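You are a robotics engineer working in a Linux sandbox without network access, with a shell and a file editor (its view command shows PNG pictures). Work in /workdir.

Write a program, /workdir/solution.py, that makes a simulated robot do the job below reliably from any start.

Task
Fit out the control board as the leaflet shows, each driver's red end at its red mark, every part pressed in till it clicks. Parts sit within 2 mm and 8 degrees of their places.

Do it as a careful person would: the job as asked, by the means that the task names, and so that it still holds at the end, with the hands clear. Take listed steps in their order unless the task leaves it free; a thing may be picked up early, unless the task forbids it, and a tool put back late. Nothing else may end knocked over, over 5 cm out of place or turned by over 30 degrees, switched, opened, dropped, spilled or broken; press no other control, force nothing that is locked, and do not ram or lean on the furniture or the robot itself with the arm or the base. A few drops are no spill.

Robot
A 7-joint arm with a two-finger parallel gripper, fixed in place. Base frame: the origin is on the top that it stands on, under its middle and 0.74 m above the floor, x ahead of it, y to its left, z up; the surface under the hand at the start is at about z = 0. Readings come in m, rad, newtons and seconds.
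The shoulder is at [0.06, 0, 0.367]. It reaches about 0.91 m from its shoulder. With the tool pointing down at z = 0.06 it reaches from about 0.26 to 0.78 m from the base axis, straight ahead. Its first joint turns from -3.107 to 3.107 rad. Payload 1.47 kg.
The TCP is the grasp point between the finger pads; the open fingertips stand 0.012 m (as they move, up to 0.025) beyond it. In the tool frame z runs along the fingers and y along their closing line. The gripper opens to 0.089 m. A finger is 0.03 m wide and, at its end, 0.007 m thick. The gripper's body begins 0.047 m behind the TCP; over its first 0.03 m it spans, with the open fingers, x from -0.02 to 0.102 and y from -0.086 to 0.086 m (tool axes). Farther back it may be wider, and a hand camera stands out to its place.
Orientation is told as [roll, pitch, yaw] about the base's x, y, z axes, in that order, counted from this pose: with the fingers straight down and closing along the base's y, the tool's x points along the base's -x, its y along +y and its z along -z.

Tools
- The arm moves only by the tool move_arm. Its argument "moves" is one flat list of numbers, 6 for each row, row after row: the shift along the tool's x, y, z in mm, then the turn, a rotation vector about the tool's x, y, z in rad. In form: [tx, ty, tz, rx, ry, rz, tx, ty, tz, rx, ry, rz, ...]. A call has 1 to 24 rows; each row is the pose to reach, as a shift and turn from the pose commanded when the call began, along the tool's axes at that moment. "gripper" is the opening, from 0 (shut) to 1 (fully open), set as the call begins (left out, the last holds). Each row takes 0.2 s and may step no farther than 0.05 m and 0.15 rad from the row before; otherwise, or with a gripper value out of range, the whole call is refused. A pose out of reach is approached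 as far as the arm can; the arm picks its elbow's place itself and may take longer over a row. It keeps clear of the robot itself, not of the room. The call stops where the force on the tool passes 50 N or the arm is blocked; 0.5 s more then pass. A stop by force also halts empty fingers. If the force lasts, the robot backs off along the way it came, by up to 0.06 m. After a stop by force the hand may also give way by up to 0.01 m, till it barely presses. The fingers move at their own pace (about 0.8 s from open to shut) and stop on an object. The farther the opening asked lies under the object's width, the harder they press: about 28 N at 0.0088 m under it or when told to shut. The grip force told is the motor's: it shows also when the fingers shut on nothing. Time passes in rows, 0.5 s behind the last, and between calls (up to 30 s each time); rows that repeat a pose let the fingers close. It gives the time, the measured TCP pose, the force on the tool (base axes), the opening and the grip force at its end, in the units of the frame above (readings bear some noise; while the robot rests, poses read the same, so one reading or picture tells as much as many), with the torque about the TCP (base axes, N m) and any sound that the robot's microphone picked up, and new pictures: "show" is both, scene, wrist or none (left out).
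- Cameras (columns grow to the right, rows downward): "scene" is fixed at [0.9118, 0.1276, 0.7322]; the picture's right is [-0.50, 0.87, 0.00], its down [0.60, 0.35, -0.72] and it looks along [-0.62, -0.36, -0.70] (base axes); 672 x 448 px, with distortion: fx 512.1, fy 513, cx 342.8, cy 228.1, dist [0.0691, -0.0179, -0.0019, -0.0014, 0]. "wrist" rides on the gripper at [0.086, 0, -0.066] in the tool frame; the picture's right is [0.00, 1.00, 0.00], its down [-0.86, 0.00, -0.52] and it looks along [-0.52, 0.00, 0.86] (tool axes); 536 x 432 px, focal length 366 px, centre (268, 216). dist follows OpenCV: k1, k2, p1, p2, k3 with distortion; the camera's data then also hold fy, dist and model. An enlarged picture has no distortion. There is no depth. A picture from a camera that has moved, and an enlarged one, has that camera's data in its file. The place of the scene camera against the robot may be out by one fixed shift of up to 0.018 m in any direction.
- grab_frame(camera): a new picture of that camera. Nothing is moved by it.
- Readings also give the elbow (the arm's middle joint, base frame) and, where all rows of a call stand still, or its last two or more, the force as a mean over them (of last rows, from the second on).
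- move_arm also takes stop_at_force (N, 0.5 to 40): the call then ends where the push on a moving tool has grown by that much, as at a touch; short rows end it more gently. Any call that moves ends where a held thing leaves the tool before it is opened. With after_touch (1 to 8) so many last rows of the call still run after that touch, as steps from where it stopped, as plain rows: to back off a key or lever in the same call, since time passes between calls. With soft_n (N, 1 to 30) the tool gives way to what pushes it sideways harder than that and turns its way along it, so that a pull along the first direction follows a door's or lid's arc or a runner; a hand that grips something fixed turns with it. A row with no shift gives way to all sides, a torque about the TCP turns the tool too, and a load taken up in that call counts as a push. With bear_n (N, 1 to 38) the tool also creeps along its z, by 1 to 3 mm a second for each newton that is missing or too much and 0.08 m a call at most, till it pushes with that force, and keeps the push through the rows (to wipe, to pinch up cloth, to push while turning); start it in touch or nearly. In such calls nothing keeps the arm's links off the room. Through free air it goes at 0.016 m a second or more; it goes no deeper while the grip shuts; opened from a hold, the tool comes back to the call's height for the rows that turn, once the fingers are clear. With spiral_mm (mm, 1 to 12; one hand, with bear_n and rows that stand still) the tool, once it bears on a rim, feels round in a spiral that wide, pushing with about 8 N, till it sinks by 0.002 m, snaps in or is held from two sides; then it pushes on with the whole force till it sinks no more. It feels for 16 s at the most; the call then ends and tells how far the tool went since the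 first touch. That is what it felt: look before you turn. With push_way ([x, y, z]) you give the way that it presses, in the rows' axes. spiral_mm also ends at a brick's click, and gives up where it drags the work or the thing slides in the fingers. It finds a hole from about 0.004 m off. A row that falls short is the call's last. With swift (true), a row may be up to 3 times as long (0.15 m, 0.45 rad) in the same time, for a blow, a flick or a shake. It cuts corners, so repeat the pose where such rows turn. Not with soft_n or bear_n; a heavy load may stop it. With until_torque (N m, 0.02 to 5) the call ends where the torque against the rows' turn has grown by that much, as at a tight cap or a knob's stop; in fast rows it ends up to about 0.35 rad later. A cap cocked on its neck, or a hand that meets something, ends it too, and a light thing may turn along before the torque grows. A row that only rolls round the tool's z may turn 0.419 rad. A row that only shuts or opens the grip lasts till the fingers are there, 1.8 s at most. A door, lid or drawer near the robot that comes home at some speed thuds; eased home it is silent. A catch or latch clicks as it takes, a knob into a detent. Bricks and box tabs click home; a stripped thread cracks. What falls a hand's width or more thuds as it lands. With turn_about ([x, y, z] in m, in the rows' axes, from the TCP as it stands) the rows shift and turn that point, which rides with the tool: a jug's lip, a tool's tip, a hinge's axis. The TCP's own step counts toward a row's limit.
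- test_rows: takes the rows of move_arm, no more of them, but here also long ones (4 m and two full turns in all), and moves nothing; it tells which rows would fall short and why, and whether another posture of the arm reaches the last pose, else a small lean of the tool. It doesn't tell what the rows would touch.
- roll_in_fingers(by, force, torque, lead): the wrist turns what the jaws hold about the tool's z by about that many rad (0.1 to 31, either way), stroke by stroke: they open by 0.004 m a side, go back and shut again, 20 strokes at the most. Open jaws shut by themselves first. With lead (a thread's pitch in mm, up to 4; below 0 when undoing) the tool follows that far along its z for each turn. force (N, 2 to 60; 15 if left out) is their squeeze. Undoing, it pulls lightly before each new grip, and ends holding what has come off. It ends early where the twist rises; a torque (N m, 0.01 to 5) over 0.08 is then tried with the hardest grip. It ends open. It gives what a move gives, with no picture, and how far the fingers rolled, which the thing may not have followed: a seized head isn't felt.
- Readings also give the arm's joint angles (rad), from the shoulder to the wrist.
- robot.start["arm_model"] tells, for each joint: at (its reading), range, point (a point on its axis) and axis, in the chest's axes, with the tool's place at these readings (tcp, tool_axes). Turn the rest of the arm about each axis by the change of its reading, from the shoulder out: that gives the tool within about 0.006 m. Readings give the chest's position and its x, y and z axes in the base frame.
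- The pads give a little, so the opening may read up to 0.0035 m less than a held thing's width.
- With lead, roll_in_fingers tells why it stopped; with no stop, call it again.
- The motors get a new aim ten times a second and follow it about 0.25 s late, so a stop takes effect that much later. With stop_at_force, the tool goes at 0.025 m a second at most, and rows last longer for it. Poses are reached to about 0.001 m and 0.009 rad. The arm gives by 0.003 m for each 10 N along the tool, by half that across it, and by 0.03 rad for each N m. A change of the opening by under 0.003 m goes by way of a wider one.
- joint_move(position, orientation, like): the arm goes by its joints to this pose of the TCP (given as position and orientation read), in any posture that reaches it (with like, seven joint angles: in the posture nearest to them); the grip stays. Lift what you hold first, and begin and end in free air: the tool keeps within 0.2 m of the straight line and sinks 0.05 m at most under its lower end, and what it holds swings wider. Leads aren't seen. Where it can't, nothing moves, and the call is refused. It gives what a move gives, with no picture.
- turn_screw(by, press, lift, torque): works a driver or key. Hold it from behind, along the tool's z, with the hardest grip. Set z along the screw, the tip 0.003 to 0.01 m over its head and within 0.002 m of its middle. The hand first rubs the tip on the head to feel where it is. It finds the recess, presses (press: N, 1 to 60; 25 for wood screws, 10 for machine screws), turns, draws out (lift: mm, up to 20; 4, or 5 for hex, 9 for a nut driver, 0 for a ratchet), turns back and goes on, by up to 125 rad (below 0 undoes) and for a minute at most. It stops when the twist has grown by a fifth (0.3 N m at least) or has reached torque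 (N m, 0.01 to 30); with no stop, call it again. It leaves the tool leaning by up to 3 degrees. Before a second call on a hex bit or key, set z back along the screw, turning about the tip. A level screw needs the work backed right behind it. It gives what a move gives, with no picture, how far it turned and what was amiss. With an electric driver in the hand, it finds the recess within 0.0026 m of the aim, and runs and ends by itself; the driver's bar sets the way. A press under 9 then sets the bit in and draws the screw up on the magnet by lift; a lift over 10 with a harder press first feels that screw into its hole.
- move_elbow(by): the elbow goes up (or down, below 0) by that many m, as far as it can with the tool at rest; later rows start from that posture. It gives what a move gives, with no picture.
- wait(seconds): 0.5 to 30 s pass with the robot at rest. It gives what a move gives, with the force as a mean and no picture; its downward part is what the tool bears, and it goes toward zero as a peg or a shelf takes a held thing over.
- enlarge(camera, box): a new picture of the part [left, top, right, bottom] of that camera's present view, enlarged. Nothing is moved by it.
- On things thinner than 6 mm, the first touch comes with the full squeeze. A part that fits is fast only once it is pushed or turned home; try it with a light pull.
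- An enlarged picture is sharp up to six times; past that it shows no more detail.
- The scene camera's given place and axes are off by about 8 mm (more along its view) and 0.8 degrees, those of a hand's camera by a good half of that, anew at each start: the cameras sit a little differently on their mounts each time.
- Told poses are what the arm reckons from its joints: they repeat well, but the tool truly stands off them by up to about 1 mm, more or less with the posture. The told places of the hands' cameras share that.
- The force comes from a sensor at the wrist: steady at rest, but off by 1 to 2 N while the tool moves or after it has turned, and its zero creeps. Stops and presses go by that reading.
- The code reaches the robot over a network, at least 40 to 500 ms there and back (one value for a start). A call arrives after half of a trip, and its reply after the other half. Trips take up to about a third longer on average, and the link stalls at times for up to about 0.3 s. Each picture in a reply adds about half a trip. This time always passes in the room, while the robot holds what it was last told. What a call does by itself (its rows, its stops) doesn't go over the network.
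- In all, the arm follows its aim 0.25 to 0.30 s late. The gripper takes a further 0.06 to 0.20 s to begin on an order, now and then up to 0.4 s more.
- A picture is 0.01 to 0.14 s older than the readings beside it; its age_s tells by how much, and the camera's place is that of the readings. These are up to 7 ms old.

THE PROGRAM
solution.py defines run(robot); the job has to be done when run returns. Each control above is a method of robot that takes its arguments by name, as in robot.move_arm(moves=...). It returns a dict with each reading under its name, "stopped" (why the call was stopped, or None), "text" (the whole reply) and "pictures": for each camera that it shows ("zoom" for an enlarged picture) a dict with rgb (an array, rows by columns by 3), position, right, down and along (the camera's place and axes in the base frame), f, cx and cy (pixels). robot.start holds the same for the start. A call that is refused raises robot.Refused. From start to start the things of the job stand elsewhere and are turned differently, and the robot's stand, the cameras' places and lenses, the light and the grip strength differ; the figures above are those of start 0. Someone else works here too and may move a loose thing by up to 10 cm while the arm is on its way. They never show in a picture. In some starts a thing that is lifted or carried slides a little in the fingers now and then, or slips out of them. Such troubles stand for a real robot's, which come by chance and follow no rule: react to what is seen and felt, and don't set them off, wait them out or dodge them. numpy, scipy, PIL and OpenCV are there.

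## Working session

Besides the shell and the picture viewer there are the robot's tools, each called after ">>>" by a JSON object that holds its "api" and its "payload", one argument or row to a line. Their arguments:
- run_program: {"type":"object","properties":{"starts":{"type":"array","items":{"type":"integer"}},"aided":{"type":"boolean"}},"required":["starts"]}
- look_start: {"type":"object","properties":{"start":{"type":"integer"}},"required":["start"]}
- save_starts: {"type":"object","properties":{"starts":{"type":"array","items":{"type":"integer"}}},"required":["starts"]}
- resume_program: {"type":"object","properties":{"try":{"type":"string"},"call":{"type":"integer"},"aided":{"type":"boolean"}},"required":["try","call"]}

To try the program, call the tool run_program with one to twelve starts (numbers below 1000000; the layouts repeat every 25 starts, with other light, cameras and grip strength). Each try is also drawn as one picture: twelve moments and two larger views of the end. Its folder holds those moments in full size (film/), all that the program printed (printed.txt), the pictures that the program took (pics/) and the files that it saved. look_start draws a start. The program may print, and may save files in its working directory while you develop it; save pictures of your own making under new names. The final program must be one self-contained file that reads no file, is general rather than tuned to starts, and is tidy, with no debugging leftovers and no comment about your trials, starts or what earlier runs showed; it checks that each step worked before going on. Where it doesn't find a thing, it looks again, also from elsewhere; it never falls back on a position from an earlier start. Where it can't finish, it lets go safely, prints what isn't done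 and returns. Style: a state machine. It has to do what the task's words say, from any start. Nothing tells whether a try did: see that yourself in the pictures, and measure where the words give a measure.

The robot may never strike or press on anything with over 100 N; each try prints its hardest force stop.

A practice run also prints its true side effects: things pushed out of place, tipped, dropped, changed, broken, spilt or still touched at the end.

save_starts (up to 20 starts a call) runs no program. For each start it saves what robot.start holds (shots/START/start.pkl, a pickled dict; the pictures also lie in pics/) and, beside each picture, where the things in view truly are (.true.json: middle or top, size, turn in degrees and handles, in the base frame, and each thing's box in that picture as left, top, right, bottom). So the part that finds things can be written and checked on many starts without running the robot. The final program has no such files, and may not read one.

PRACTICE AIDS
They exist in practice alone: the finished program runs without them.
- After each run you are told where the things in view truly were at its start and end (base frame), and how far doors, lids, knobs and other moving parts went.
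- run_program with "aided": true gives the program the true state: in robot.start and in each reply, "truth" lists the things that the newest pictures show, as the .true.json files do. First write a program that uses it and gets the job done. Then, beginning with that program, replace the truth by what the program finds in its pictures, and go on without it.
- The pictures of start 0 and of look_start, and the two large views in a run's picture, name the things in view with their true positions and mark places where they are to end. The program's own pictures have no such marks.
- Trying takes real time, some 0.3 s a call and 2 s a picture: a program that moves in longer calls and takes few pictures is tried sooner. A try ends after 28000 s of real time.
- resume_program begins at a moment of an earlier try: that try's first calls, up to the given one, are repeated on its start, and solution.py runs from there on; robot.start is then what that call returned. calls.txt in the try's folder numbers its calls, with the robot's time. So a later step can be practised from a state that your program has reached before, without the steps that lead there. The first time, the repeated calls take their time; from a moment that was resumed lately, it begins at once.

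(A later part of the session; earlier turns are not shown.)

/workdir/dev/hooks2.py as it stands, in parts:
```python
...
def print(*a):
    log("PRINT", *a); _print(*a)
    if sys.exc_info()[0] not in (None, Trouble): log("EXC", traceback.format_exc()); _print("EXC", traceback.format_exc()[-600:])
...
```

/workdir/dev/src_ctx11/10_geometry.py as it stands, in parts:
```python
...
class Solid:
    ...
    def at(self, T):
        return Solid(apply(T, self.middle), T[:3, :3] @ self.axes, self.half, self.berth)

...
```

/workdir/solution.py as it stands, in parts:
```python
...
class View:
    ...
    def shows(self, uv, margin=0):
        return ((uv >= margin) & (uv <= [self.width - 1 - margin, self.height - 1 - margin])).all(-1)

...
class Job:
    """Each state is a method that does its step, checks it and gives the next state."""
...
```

```bash
cd /workdir; cat src/30_vision.py
```

```text
# ----------------------------------------------------------------------------
# Vision: pictures, and fitting the shapes to them.
# ----------------------------------------------------------------------------


def ramp(x, width):
    return np.clip(0.5 + x / width, 0, 1)


def likeness(hsv, material):
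    """How much pixels look like a material (an index, or an array of them), from 0 to 1."""
    hue, spread, s0, s1, v0, v1 = np.moveaxis(LOOK_TABLE[material], -1, 0)
    h, s, v = np.moveaxis(hsv, -1, 0)
    s = s + COLOURED[material] * np.clip(v - 0.85, 0, 0.17)   # glare washes colours out
    return (ramp(spread - np.abs((h - hue + 180) % 360 - 180), 8) * ramp(np.minimum(s - s0, s1 - s), 0.12)
            * ramp(v - v0, 0.06) * ramp(v1 - v, 0.12) * ramp(GREENEST[material] - s * np.cos((h - 120) * DEG), 0.06))


def to_hsv(image):
    return cv2.cvtColor(np.maximum(image, 1e-3), cv2.COLOR_RGB2HSV)


def first_hit(things, eye, rays):
    """How far, in its own lengths, each ray goes before it meets one of the things, and what material it meets."""
    depth, material, directions = np.full(len(rays), np.inf), np.zeros(len(rays), int), unit(rays)
    for thing in things:
        shape, offset = thing.kind.shape, thing.middle - eye
        near = np.flatnonzero(offset @ offset - np.maximum(directions @ offset, 0) ** 2 < shape.radius ** 2)
        if len(near):
            hits, boxes, _ = shape.cast(apply(inverse(thing.T), eye), rays[near] @ thing.T[:3, :3])
            first = hits < depth[near]
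            depth[near[first]], material[near[first]] = hits[first], shape.material[boxes[first]]
    return depth, material


class View:
    """A picture with the pose of its camera (x right, y down, z ahead)."""

    def __init__(self, picture, correction=None, gains=1.0):
        self.rgb, self.gains = picture["rgb"], gains
        self.height, self.width = self.rgb.shape[:2]
        u, _, vt = np.linalg.svd(np.column_stack([picture[k] for k in ("right", "down", "along")]))
        self.told = pose(u @ vt, 1000 * np.asarray(picture["position"]))
        self.T = self.told if correction is None else self.told @ correction
        self.f, self.centre = picture["f"], np.array([picture["cx"], picture["cy"]]) - 0.5
        self.tool = self.told @ inverse(CAMERA)
        self.hiding = []   # known things that may hide others
        self.blurred = {}

    @property
    def eye(self):
        return self.T[:3, 3]

    def image(self, blur=0.7):
        if blur not in self.blurred:
            self.blurred[blur] = cv2.GaussianBlur(self.rgb * np.float32(self.gains / 255), (0, 0), blur)
        return self.blurred[blur]

    def sample(self, uv, blur=0.7):
        uv = uv.astype(np.float32)
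        return cv2.remap(self.image(blur), uv[..., 0], uv[..., 1], cv2.INTER_LINEAR, borderMode=cv2.BORDER_REPLICATE)

    def likeness(self, points, material):
        """How much the picture looks like a material at a grid of points."""
        return likeness(to_hsv(self.sample(self.project(points), 1.0)), MATERIALS.index(material))

    def project(self, points):
        local = (points - self.eye) @ self.T[:3, :3]
        return self.centre + self.f * local[..., :2] / np.maximum(local[..., 2:], 1.0)

    def rays(self, uv):
        xy = (uv - self.centre) / self.f
        return np.concatenate([xy, np.ones_like(xy[..., :1])], -1) @ self.T[:3, :3].T

    def on_level(self, uv, z):
        rays = self.rays(np.asarray(uv, float))
        return self.eye + rays * ((z - self.eye[2]) / np.minimum(rays[..., 2:], -1e-3))

    def shows(self, uv, margin=0):
        return ((uv >= margin) & (uv <= [self.width - 1 - margin, self.height - 1 - margin])).all(-1)

    def scale_at(self, point):
        """Pixels to the mm."""
        return self.f / max((point - self.eye) @ self.T[:3, 2], 1.0)

    def hidden_from(self, rays):
        """How far along each ray a known thing begins to hide the rest."""
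        return first_hit(self.hiding, self.eye, rays)[0]

    def sees(self, points, margin=0):
        """Which of the points are in the picture and not behind a known thing."""
        seen = self.shows(self.project(points), margin)
        seen[seen] = self.hidden_from(points[seen] - self.eye) > 1
        return seen

    def overlooks(self, points, margin=0):
        """Which of the points are seen from near enough, and steeply enough, to tell what lies there."""
        offsets = points - self.eye
        ranges = np.linalg.norm(offsets, axis=1)
        return self.sees(points, margin) & (ranges < 520) & (-offsets[:, 2] > 0.55 * ranges)


class Edges:
    """The edge points of a shape that a view should show, and where the picture has them."""

    def __init__(self, shape, T, view, limit=500):
        self.view, self.shape = view, shape
        eye = apply(inverse(T), view.eye)
        sight = unit(eye - shape.edge)
        facing1, facing2 = (sight * shape.side1).sum(1) > 0, (sight * shape.side2).sum(1) > 0
        index = np.flatnonzero((facing1 | facing2) & view.shows(view.project(apply(T, shape.edge)), 4))
        self.spacing = shape.spacing * max(len(index) / (2 * limit), 1)
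        if len(index) > 2 * limit:
            index = index[np.linspace(0, len(index) - 1, 2 * limit).astype(int)]
        index = index[shape.cast(eye, shape.edge[index] - eye, 0.03)[0] > 1]
        index = index[view.hidden_from(apply(T, shape.edge[index]) - view.eye) > 0.994]
        points, outward = shape.edge[index], shape.side1[index] + shape.side2[index]
        across = unit(np.cross(shape.along[index], sight[index]))
        across *= np.where((across * outward).sum(1) < 0, -1, 1)[:, None]
        step = across * 1.5 / view.scale_at(T[:3, 3])
        faces = []
        for side in (-step, step):
            depth, hit, axis = shape.cast(eye, points + side - eye)
            faces.append(np.where(np.isfinite(depth), 3 * shape.material[hit] + axis, 0))
        keep = faces[0] != faces[1]
        crease = (facing1 & facing2)[index, None]
        self.rounding = (np.where(crease, unit(outward), across) - outward)[keep]
        self.index, self.across = index[keep], across[keep]
        self.inner, self.outer = faces[0][keep] // 3, faces[1][keep] // 3
        self.points = points[keep] + self.rounding * shape.bevel[shape.edge_box[self.index], None]

    def search(self, T, reach):
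        """Look across each edge, up to reach mm to both sides, for the best step of colour."""
        view, rows = self.view, np.arange(len(self.index))
        uv = view.project(apply(T, self.points))
        tangent = unit(view.project(apply(T, self.points + 0.1 * self.shape.along[self.index])) - uv)
        normal = tangent[:, ::-1] * [-1, 1]
        normal *= np.sign(((view.project(apply(T, self.points + 0.1 * self.across)) - uv) * normal).sum(1))[:, None]
        self.reach = max(reach * view.scale_at(T[:3, 3]), 1.5)
        pitch = 0.5 if self.reach < 7 else 1.0
        offsets = pitch * np.arange(-math.ceil(self.reach / pitch) - 5, math.ceil(self.reach / pitch) + 6)
        line = uv[:, None] + offsets[:, None] * normal[:, None]
        profile = sum(view.sample(line + k * tangent[:, None]) for k in (-1.5, 0, 1.5)) / 3
        slope = np.linalg.norm(profile[:, 2:] - profile[:, :-2], axis=2)[:, 3:-3] / (2 * pitch)
        hsv = to_hsv(profile)
        inside = likeness(hsv, self.inner[:, None]) - likeness(hsv, self.outer[:, None])
        agreement = np.clip(inside[:, :-10] - inside[:, 10:], -0.2, 1)
        peak = slope[:, 1:-1] * (slope[:, 1:-1] >= np.maximum(slope[:, 2:], slope[:, :-2]))
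        offsets = offsets[5:-5]
        merit = np.sqrt(peak) * (0.3 + agreement) * np.exp(-(offsets / self.reach) ** 2)
        best = merit.argmax(1)
        a, b, c = (slope[rows, best + k] for k in range(3))
        self.miss = offsets[best] + pitch * np.clip(0.5 * (a - c) / np.minimum(a - 2 * b + c, -1e-9), -0.5, 0.5)
        self.found, self.normal = uv + self.miss[:, None] * normal, normal
        self.strength = np.clip(peak[rows, best] / 0.012 - 0.4, 0, 1)
        self.weight = self.strength * (0.25 + 0.75 * np.maximum(agreement[rows, best], 0))
        self.weight *= np.where(self.inner == self.outer, 0.5, 1)

    def linearised(self, T):
        """Residuals in pixels, and their derivatives by a twist of the shape."""
        view, points = self.view, apply(T, self.points)
        local = (points - view.eye) @ view.T[:3, :3]
        xy = local[:, :2] / local[:, 2:]
        gradient = (np.c_[self.normal, -(self.normal * xy).sum(1)] * view.f / local[:, 2:]) @ view.T[:3, :3].T
        residual = ((view.centre + view.f * xy - self.found) * self.normal).sum(1)
        return residual, np.c_[gradient, np.cross(points - T[:3, 3], gradient)]


def stiffness(shift, twist, axes=None):
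    """The weight matrix of a prior with these standard deviations (along the given axes)."""
    axes = np.kron(np.eye(2), np.eye(3) if axes is None else axes)
    return axes @ np.diag(1 / np.r_[np.broadcast_to(shift, 3), np.broadcast_to(twist, 3)] ** 2) @ axes.T


def fit_edges(shape, T, views, prior, reaches, anchor=None, limit=500):
    """Move a shape till its edges lie on those in the views. Gives the pose, its weight matrix,
    the share of the edges that were found in place, and the length of all that should show."""
    anchor = T if anchor is None else anchor
    weight, support, length = prior, 0.0, 0.0
    for reach in reaches:
        sets = [e for e in (Edges(shape, T, view, limit) for view in views) if len(e.index) > 5]
        if not sets:
            break
        for edges in sets:
            edges.search(T, reach)
        residual, jacobian = (np.concatenate(x) for x in zip(*(e.linearised(T) for e in sets)))
        trust = np.concatenate([e.weight for e in sets])
        scale = np.concatenate([np.full(len(e.index), max(e.reach / 4, 0.5)) for e in sets])
        offset, step = difference(T, anchor), np.zeros(6)
        for widen in (3, 2, 1.5, 1, 1, 1):
            w = 0.1 * trust / ((widen * scale) ** 2 + (residual + jacobian @ step) ** 2)
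            weight = (jacobian.T * w) @ jacobian + prior
            step = -np.linalg.solve(weight, (jacobian.T * w) @ residual + prior @ offset)
        T = nudged(T, step)
        lengths = np.concatenate([np.where(e.inner == e.outer, 0.3, 1) * e.spacing for e in sets])
        close = np.exp(-((residual + jacobian @ step) / np.maximum(2 * scale, 1.5)) ** 2)
        support, length = np.average(close * np.concatenate([e.strength for e in sets]), weights=lengths, returned=True)
    return T, weight, support, length


class Patch:
    """A square of a view about a point, resampled, for comparing areas of colour with a shape."""

    def __init__(self, view, middle, radius, cell):
        self.view, self.middle, self.cell = view, middle, cell
        self.pitch = cell * view.scale_at(middle)
        steps = np.arange(-round(radius / cell), round(radius / cell) + 1) * self.pitch
        self.uv = view.project(middle) + np.stack(np.meshgrid(steps, steps), -1)
        self.hsv = to_hsv(view.sample(self.uv, max(0.7, round(0.8 * self.pitch) / 2)))
        self.rays = view.rays(self.uv)
        self.hidden, backdrop = (x.reshape(self.uv.shape[:2]) for x in first_hit(view.hiding, view.eye, self.rays.reshape(-1, 3)))
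        self.novel = 1 - likeness(self.hsv, backdrop)   # what the known things do not account for
        self.usable = view.shows(self.uv) & (self.hidden > (middle - view.eye) @ view.T[:3, 2])
        self.maps = {}

    def likeness(self, material):
        if material not in self.maps:
            self.maps[material] = likeness(self.hsv, material)
        return self.maps[material]

    def draw(self, shape, T):
        """The materials that the shape would show: a window of the patch, and its labels."""
        cells = (self.view.project(apply(T, shape.corners.reshape(-1, 3))) - self.uv[0, 0]) / self.pitch
        x0, y0 = np.clip(np.floor(cells.min(0)), 0, len(self.uv) - 1).astype(int)
        x1, y1 = np.clip(np.ceil(cells.max(0)), 0, len(self.uv) - 1).astype(int) + 1
        window = np.s_[y0:y1, x0:x1]
        depth, hit, _ = shape.cast(apply(inverse(T), self.view.eye), self.rays[window].reshape(-1, 3) @ T[:3, :3])
        seen = np.isfinite(depth) & (depth < self.hidden[window].ravel())
        return window, np.where(seen, shape.material[hit], 0).reshape(y1 - y0, x1 - x0)

    def gain(self, material, colours):
        """What each cell speaks for showing this material rather than the background."""
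        key = (material, colours)
        if key not in self.maps:
            claimed = np.max([self.likeness(c) for c in colours], axis=0)
            own = self.likeness(material)
            if COLOURED[material]:
                gain = own + claimed * self.novel - 1
            elif MATERIALS[material] == "metal":
                gain = 0 * own
            else:
                gain = 0.3 * (own * (1 - claimed) * (1 + self.novel) - 1)
            self.maps[key] = (gain * self.usable).astype(np.float32)
        return self.maps[key]

    def slide(self, shape, T, colours):
        """Slide the shape over the patch to where it suits best. Gives its merit and pose."""
        window, labels = self.draw(shape, T)
        total = sum(cv2.matchTemplate(self.gain(m, colours), (labels == m).astype(np.float32), cv2.TM_CCORR)
                    for m in set(shape.material))
        _, merit, _, (x, y) = cv2.minMaxLoc(total)
        shift = self.view.T[:3, :2] @ [x - window[1].start, y - window[0].start] * self.cell
        return merit * self.cell ** 2, shifted(T, shift)

    def compare(self, shape, T, colours):
        """The merit of a pose (mm^2), and how well the area of the shape's own colour is matched (0 to 1)."""
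        window, labels = self.draw(shape, T)
        merit = sum(self.gain(m, colours)[window][labels == m].sum() for m in set(shape.material))
        own = ((labels == colours[0]) & self.usable[window]).astype(np.uint8)
        near = cv2.dilate(np.pad(own, 6), np.ones((13, 13), np.uint8)) > 0
        seen = self.likeness(colours[0]) * self.usable
        beyond = np.pad(seen * self.novel, 6)[window[0].start:window[0].stop + 12, window[1].start:window[1].stop + 12]
        excess = (beyond * near * np.pad(labels == 0, 6, constant_values=True)).sum()
        return merit * self.cell ** 2, (seen[window] * own).sum() / max(own.sum() + excess, 50 / self.cell ** 2)


def find_footprints(kind, views, centre, reach, yaws, cell=3.0):
    """Places where the views, laid flat, show the footprint of a kind: (score, pose), the best first."""
    material, level, granted, rectangles = FOOTPRINTS[kind]
    steps = np.arange(-reach, reach + 1, cell)
    grid = np.stack([*np.meshgrid(steps + centre[0], steps + centre[1]), np.full((len(steps),) * 2, level)], -1)
    total, count = np.zeros((2, len(steps), len(steps)), np.float32)
    for view in views:
        seen = view.sees(view.on_level(view.project(grid), 0), 2)
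        total += seen * view.likeness(grid, material)
        count += seen
    evidence = 2 * np.where(count > 0, total / np.maximum(count, 1), np.float32(granted)) - 1
    spans = [(weight, *box(material, x, y, 0)[1:3]) for weight, x, y in rectangles]
    size = round(max(np.linalg.norm(np.maximum(np.abs(lo), np.abs(hi))) for _, lo, hi in spans) / cell)
    offsets = np.stack(np.meshgrid(*[np.arange(-size, size + 1) * cell] * 2), -1)
    scores = []
    for yaw in yaws:
        local = offsets @ turn(EZ * yaw)[:2, :2]
        template = sum(weight * ramp(np.minimum(local - lo[:2], hi[:2] - local).min(-1), cell) for weight, lo, hi in spans)
        template /= np.abs(template).sum()
        scores.append(cv2.filter2D(evidence, -1, template.astype(np.float32), borderType=cv2.BORDER_REPLICATE))
    best, which = np.max(scores, 0), np.argmax(scores, 0)
    peaks = np.argwhere(best >= cv2.dilate(best, np.ones((9, 9), np.uint8)))
    peaks = sorted(map(tuple, peaks), key=lambda p: -best[p])[:12]
    return [(best[p], flat_pose(*grid[p][:2], yaws[which[p]])) for p in peaks]


def centred_leaflet(T, views):
    """A pose of the leaflet's face, slid along its foot to where the views show most paper."""
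    x, z = np.meshgrid(np.arange(-500, 501, 2.0), np.arange(6, 60, 4.0))
    grid = apply(T, np.stack([x, 0 * x, z], -1))
    evidence = sum(view.sees(grid, 2) * (view.likeness(grid, "paper") - 0.4) for view in views).sum(0)
    width = round(LEAFLET.shape.high[0])
    return shifted(T, T[:3, 0] * x[0, np.convolve(evidence, np.ones(width), "same").argmax()])


def distinct(candidates, count, apart):
    """The best poses among these (merit, pose) whose orientations lie apart."""
    kept = []
    for _, T in sorted(candidates, key=lambda c: -c[0]):
        if len(kept) < count and all(np.sum(T[:3, :3] * other[:3, :3]) < 1 + 2 * math.cos(apart) for other in kept):
            kept.append(T)
    return kept


class Match:
    """A pose of a part that has been fitted to a view, and how well it suits."""

    def __init__(self, kind, T, view, prior, reaches, anchor=None, limit=500, patch=None):
        self.kind, self.view = kind, view
        self.T, _, self.support, length = fit_edges(kind.shape, T, [view], prior, reaches, anchor, limit)
        patch = patch or Patch(view, apply(self.T, kind.shape.middle), kind.shape.radius + 3, 0.3)
        self.area, self.overlap = patch.compare(kind.shape, self.T, kind.colours)
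        self.quality = self.overlap * (0.5 + 0.5 * self.support)
        self.found = self.support * length
        self.evidence = self.found / (length + 20)   # a few edges prove little
        self.merit = self.area + 170 * self.evidence
        self.good = self.support > 0.6 and self.quality + self.support > 1.15 or self.evidence > 0.75
        self.sure = self.quality > 0.68 and self.support > 0.79
        self.followed = self.good or self.support > 0.72   # enough for a part that was expected there


def recognise(kind, view, middle, orientations, shakes=0):
    """The pose, near a point and near one of the orientations, in which a part suits the view best.
    Till one is sure, the best so far are shaken and fitted anew, so many times over."""
    shape, chance = kind.shape, np.random.default_rng(0)
    coarse, fine = (Patch(view, middle, shape.radius + 14, cell) for cell in (0.8, 0.35))
    slack, firm = stiffness((2, 2, 8), 0.2, view.T[:3, :3]), stiffness((1.5, 1.5, 5), 0.12, view.T[:3, :3])

    def slid(R, point):
        return coarse.slide(shape, pose(R, point - R @ shape.middle), kind.colours)

    def shaken(T):
        point = apply(T, shape.middle)
        return slid(turn(chance.normal(0, 0.2, 3)) @ T[:3, :3], point + chance.normal(0, 6) * unit(point - view.eye))[1]

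    def roughly(T):
        T = fit_edges(kind.outline, T, [view], slack, (3, 2, 1.2, 0.8), limit=120)[0]
        match = Match(kind, T, view, firm, (0.8,), limit=120, patch=fine)
        return match.merit, match.T

    def best_of(poses):
        return max((Match(kind, T, view, firm, (1.0, 0.6, 0.35), patch=fine) for T in poses), key=lambda m: m.merit)

    rough = [roughly(T) for T in distinct([slid(R, middle) for R in orientations], 12, 0.3)]
    for count in range(shakes + 1):
        if count:
            rough += [roughly(shaken(T @ twin)) for T in distinct(rough, 3, 0.4) for twin in 2 * kind.twins]
        best = best_of(distinct(rough, 4, 0.2))
        best = best_of(best.T @ twin for twin in kind.twins)
        if best.sure or best.support < 0.25 + 0.08 * count:
            break
        rough.append((best.merit, best.T))
    return best
```

```bash
cd /workdir; export OMP_NUM_THREADS=1 OPENBLAS_NUM_THREADS=1; python3 - <<'E'
p='src/10_geometry.py'; s=open(p).read()
doc='''"""Fit out the control board as the leaflet shows.

The hand's camera finds the board, the leaflet, the racks and the parts by fitting box models to its pictures.
Socket by socket, in the leaflet's order, a part is taken (and set down for a new hold if it lies awkwardly),
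aligned by sight, pressed in till it clicks, and looked at. The states are the methods of the class Job.
"""

'''
if not s.startswith('"""'): open(p,'w').write(doc+s)
E
./build.sh; python3 -m pyflakes solution.py 2>&1 | head; awk 'length>130' solution.py | wc -l; awk 'length>120' solution.py | wc -l
python3 - <<'E'
import ast,re,collections
s=open('/workdir/solution.py').read(); t=ast.parse(s)
names=set()
for n in ast.walk(t):
    if isinstance(n,(ast.FunctionDef,ast.ClassDef)): names.add(n.name)
    if isinstance(n,ast.Name) and isinstance(n.ctx,ast.Store): names.add(n.id)
    if isinstance(n,ast.Attribute) and isinstance(n.ctx,ast.Store): names.add(n.attr)
loads=collections.Counter()
for n in ast.walk(t):
    if isinstance(n,ast.Name) and isinstance(n.ctx,ast.Load): loads[n.id]+=1
    if isinstance(n,ast.Attribute) and isinstance(n.ctx,ast.Load): loads[n.attr]+=1
print('never loaded:',[n for n in names if not loads[n] and not n.startswith('_')])
for f in ast.walk(t):
    if isinstance(f,ast.FunctionDef):
        st={n.id for n in ast.walk(f) if isinstance(n,ast.Name) and isinstance(n.ctx,ast.Store)}|{a.arg for a in f.args.args}
        ld={n.id for n in ast.walk(f) if isinstance(n,ast.Name) and isinstance(n.ctx,ast.Load)}
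        u=[x for x in st-ld if x not in('_','self')]
        if u: print(f.name,u)
E
grep -n "edge_rows\|\.share\b\|self\.rounding\|self\.force\|\.force\b\|self\.text\|\.overlap\|\.area\b\|\.pitch\b" solution.py
```

```text
2379 solution.py
python3.13: No module named pyflakes
5
30
never loaded: ['edge_rows']
next_blob ['count']
126:        self.edge_rows = rows = np.array(rows)
131:        self.share = first * rows[:, 2:3] + second * rows[:, 3:4] + self.along * rows[:, 4:5]
132:        self.edge = self.lo[self.edge_box] + self.share * (self.hi - self.lo)[self.edge_box]
581:        self.rounding = (np.where(crease, unit(outward), across) - outward)[keep]
584:        self.points = points[keep] + self.rounding * shape.bevel[shape.edge_box[self.index], None]
660:        self.pitch = cell * view.scale_at(middle)
661:        steps = np.arange(-round(radius / cell), round(radius / cell) + 1) * self.pitch
663:        self.hsv = to_hsv(view.sample(self.uv, max(0.7, round(0.8 * self.pitch) / 2)))
677:        cells = (self.view.project(apply(T, shape.corners.reshape(-1, 3))) - self.uv[0, 0]) / self.pitch
772:        self.area, self.overlap = patch.compare(kind.shape, self.T, kind.colours)
773:        self.quality = self.overlap * (0.5 + 0.5 * self.support)
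776:        self.merit = self.area + 170 * self.evidence
916:        self.force, self.stopped, self.text = np.array(reply["ft_force"]), reply["stopped"], reply["text"]
918:        self.clicks += bool(re.search(r"heard:.*(snap|click)", self.text))
938:        if np.linalg.norm(self.aim[:3, 3] - self.tool[:3, 3]) > 3 + 1.5 * GIVE * np.linalg.norm(self.force):
```

```bash
cd /workdir; export OMP_NUM_THREADS=1 OPENBLAS_NUM_THREADS=1; awk 'length>124 {print FILENAME":"FNR": "$0}' src/*.py; grep -n "edge_rows\|\.share\b\|\.rounding" dev/*.py | head
```

```text
src/20_models.py:180:         boxes += [box("teal", 171.9, span(side * 55.48, 4.95), rim, 0.5), box("teal", span(side * 83.47, 4.95), 106, rim, 0.5),
src/20_models.py:237:     body = [box("white", 50, 102, (-80, -46)), box("white", 76, 104, (-200, -80)), box("black", (-57, -30), 35, (-115, -75)),
src/30_vision.py:211:         self.hidden, backdrop = (x.reshape(self.uv.shape[:2]) for x in first_hit(view.hiding, view.eye, self.rays.reshape(-1, 3)))
src/50_world.py:142:         return splits > 0 and self.swing((arm.joints + joints) / 2, None, splits - 1) and self.swing(joints, goal, splits - 1)
src/60_sight.py:110:         return np.linalg.norm(np.cross(miss[:3], ray)) < 2 and abs(miss[:3] @ ray) < 5 and np.linalg.norm(miss[3:]) < 8 * DEG
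src/60_sight.py:165:                     self.world.board = Thing(BOARD, flat_pose(*view.on_level(view.project(T[:3, 3]), 0)[:2], heading(T[:3, 0])))
src/60_sight.py:213:             T, weight, support, _ = fit_edges(BOARD.shape, T, [view], stiffness(5, 0.02), (3, 2, 1.5, 1, 0.7, 0.5), limit=900)
src/60_sight.py:217:                 x = least_squares(misfit, np.zeros(12), x_scale=[1, 1, 1, 0.01, 0.01, 0.01] * 2, loss="soft_l1", f_scale=3).x
src/60_sight.py:230:         cells = cells[Solid.joined([t.kind.solid.at(t.T) for t in (world.stand, world.leaflet)]).distances(cells).min(1) > 0]
src/60_sight.py:321:             mask = cv2.morphologyEx((mask & ~explained & ~tried).astype(np.uint8), cv2.MORPH_CLOSE, np.ones((3, 3), np.uint8))
src/60_sight.py:373:                 if abs(drop) < doubt * (3.5 + 0.025 * np.linalg.norm(ray)) and rest[2, :3] @ seen[2, :3] > math.cos(doubt * 9 * DEG):
src/60_sight.py:374:                     rough = fit_edges(kind.outline, shifted(T, -drop * ray / ray[2]), [view], prior, (2.5, 1.2)[:2 * doubt - 2])[0]
src/70_plan.py:140:             approaches.append(None if in_hand else self.approach(kind.solid, place.T, grasps.poses[g], grasps.width[g], obstacles))
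src/70_plan.py:171:         failed = sum(np.einsum("nij,ij->n", grasps.poses[:, :3, :3], T[:3, :3].T @ tool[:3, :3]) > 1 + 2 * math.cos(20 * DEG)
src/70_plan.py:225:         """How well spots on the table suit a part: by the room round them, by easy reach and by being far from the edges."""
src/70_plan.py:251:             if np.isfinite(awkward).all() and room.min() > 0 and room[-1] > 6 and world.arm_clearance(postures, obstacles).min() > 3:
src/80_job.py:151:             if part not in self.world.loose and not any(np.linalg.norm(s.middle - self.last_seen) < 25 for s in self.world.strays):
dev/core0.py:32:    return shape.lo[k]+src.share[s['i']]*(shape.hi-shape.lo)[k]+s['off']*shape.bevel[k][:,None]
dev/fitdims.py:27:                e.points=lo[k]+e.shape.share[e.index]*(hi-lo)[k]+e.rounding*bv[k,None]; r.append(e.linearised(T)[0])
dev/lib.py:41:            e.search(T,reach); r,J=e.linearised(T); b=sh.edge_box[e.index]; s=sh.share[e.index]
dev/lib.py:42:            dP=dlo[:,b]*(1-s)+dhi[:,b]*s+e.rounding*db[:,b,None]
dev/lib.py:69:                e.search(T,reach); r,J=e.linearised(T); b=sh.edge_box[e.index]; s=sh.share[e.index]
dev/lib.py:70:                Jd=np.einsum('pnk,nk->np',dlo[:,b]*(1-s)+dhi[:,b]*s+e.rounding*db[:,b,None],J[:,:3]@T[:3,:3]); w=0.1*e.weight/(max(e.reach/4,.5)**2+r**2)
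```

```bash
cd /workdir; awk 'length>120 {print FILENAME":"FNR": "$0}' src/*.py | cut -c5-; sed -n 118,150p src/70_plan.py
```

```text
10_geometry.py:175:             grid = np.array(list(itertools.product(*(np.linspace(-1, 1, math.ceil(2 * h / spacing) + 1) for h in half))))
20_models.py:80:     pins = [box("gold", span(x, 0.72), span((k - 3.5) * 2.54, 0.72), (-6.1, 0)) for x in (-6.35, 6.35) for k in range(8)]
20_models.py:180:         boxes += [box("teal", 171.9, span(side * 55.48, 4.95), rim, 0.5), box("teal", span(side * 83.47, 4.95), 106, rim, 0.5),
20_models.py:237:     body = [box("white", 50, 102, (-80, -46)), box("white", 76, 104, (-200, -80)), box("black", (-57, -30), 35, (-115, -75)),
30_vision.py:211:         self.hidden, backdrop = (x.reshape(self.uv.shape[:2]) for x in first_hit(view.hiding, view.eye, self.rays.reshape(-1, 3)))
30_vision.py:284:         template = sum(weight * ramp(np.minimum(local - lo[:2], hi[:2] - local).min(-1), cell) for weight, lo, hi in spans)
50_world.py:108:         free = functools.lru_cache(maxsize=None)(lambda a, b: self.passable(stops[a], stops[b], moving, obstacles, margin))
50_world.py:142:         return splits > 0 and self.swing((arm.joints + joints) / 2, None, splits - 1) and self.swing(joints, goal, splits - 1)
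60_sight.py:110:         return np.linalg.norm(np.cross(miss[:3], ray)) < 2 and abs(miss[:3] @ ray) < 5 and np.linalg.norm(miss[3:]) < 8 * DEG
60_sight.py:140:             cost[k] += sum(3 * max(1 - np.linalg.norm(unit(eye - point) - unit(other - point)) / 0.7, 0) for other in shun)
60_sight.py:162:                 fits = [fit_edges(BOARD.shape, T @ pose(turn(EZ * a)), [view], prior, (5, 3, 2, 1)) for a in (0, math.pi)]
60_sight.py:165:                     self.world.board = Thing(BOARD, flat_pose(*view.on_level(view.project(T[:3, 3]), 0)[:2], heading(T[:3, 0])))
60_sight.py:190:             T, weight, *_ = fit_edges(LEAFLET.shape, centred_leaflet(T @ LEAFLET_LEAN, views), views, prior, (10, 6, 4, 3))
60_sight.py:213:             T, weight, support, _ = fit_edges(BOARD.shape, T, [view], stiffness(5, 0.02), (3, 2, 1.5, 1, 0.7, 0.5), limit=900)
60_sight.py:217:                 x = least_squares(misfit, np.zeros(12), x_scale=[1, 1, 1, 0.01, 0.01, 0.01] * 2, loss="soft_l1", f_scale=3).x
60_sight.py:230:         cells = cells[Solid.joined([t.kind.solid.at(t.T) for t in (world.stand, world.leaflet)]).distances(cells).min(1) > 0]
60_sight.py:236:         worth = np.ones(len(cells)) if first is None else 1 + 30 / (1 + (np.linalg.norm(cells - first, axis=1) / 100) ** 4)
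60_sight.py:321:             mask = cv2.morphologyEx((mask & ~explained & ~tried).astype(np.uint8), cv2.MORPH_CLOSE, np.ones((3, 3), np.uint8))
60_sight.py:368:             levels = [] if any(over(rack, middle, -3) for rack in racks) or over(self.world.board, middle, -24) else [0.0]
60_sight.py:373:                 if abs(drop) < doubt * (3.5 + 0.025 * np.linalg.norm(ray)) and rest[2, :3] @ seen[2, :3] > math.cos(doubt * 9 * DEG):
60_sight.py:374:                     rough = fit_edges(kind.outline, shifted(T, -drop * ray / ray[2]), [view], prior, (2.5, 1.2)[:2 * doubt - 2])[0]
60_sight.py:379:             level = max([level] + [Match(kind, T, view, prior, (0.6, 0.5, 0.35)) for T in beside], key=lambda m: m.merit)
70_plan.py:35:         self.poses, self.width, self.cost, self.stance = (x[fits] for x in (self.poses, self.width, self.cost, self.stance))
70_plan.py:140:             approaches.append(None if in_hand else self.approach(kind.solid, place.T, grasps.poses[g], grasps.width[g], obstacles))
70_plan.py:171:         failed = sum(np.einsum("nij,ij->n", grasps.poses[:, :3, :3], T[:3, :3].T @ tool[:3, :3]) > 1 + 2 * math.cos(20 * DEG)
70_plan.py:225:         """How well spots on the table suit a part: by the room round them, by easy reach and by being far from the edges."""
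70_plan.py:251:             if np.isfinite(awkward).all() and room.min() > 0 and room[-1] > 6 and world.arm_clearance(postures, obstacles).min() > 3:
70_plan.py:334:         for roll, pitch, side in itertools.product((0, -15, 15, -25, 25, -33, 33, -42, 42), (0, -12, 12, -25, 25), (-1, 1)):
80_job.py:151:             if part not in self.world.loose and not any(np.linalg.norm(s.middle - self.last_seen) < 25 for s in self.world.strays):
80_job.py:321:         poses = np.array([flat_pose(x, y, yaw, 150) @ pose(FINGERS_DOWN) for x, y, _ in self.planner.free_spots(self.part)
        return None

    def covering(self, socket, part):
        """Another thing that lies in the way into a socket, if there is one."""
        way = np.array([shifted(self.world.seats(socket)[0], z * EZ) for z in (socket.kind.foot, LIFT, 2 * LIFT, 0)])
        return next((other for other in self.world.loose + self.world.strays if other is not part
                     and socket.kind.solid.clearance(way, other.kind.solid.at(other.T)).min() < 0), None)

    def neighbours(self, part, socket):
        """Other loose parts close to this one or to its socket, the nearest first."""
        places = [part.middle] + ([self.world.seats(socket)[0][:3, 3]] if socket else [])
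        distances = {other: np.linalg.norm(other.middle - places, axis=1).min() for other in self.world.loose}
        return sorted((other for other in distances if other is not part and distances[other] < 45), key=distances.get)

    def checked(self, kind, grasps, chain, obstacles):
        """The approaches along a chain. If one is wanting, the costs are put right and None is given."""
        approaches = []
        for place, g in chain:
            if not place.checked:
                place.costs, place.checked = self.rate(grasps, place.T, obstacles), True
                return None
            in_hand = place.T is None
            approaches.append(None if in_hand else self.approach(kind.solid, place.T, grasps.poses[g], grasps.width[g], obstacles))
            if not in_hand and approaches[-1] is None:
                alike = np.linalg.norm(grasps.poses[:, :3, 3] - grasps.poses[g, :3, 3], axis=1) < 12
                place.costs[alike & (grasps.stance == grasps.stance[g])] = np.inf
                return None
        return approaches

    @staticmethod
    def cheapest(grasps, start, places):
        """The cheapest chain of up to four carries from the start to a goal, as (place, grasp) for each
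        taking and leaving; None if there is none."""
```

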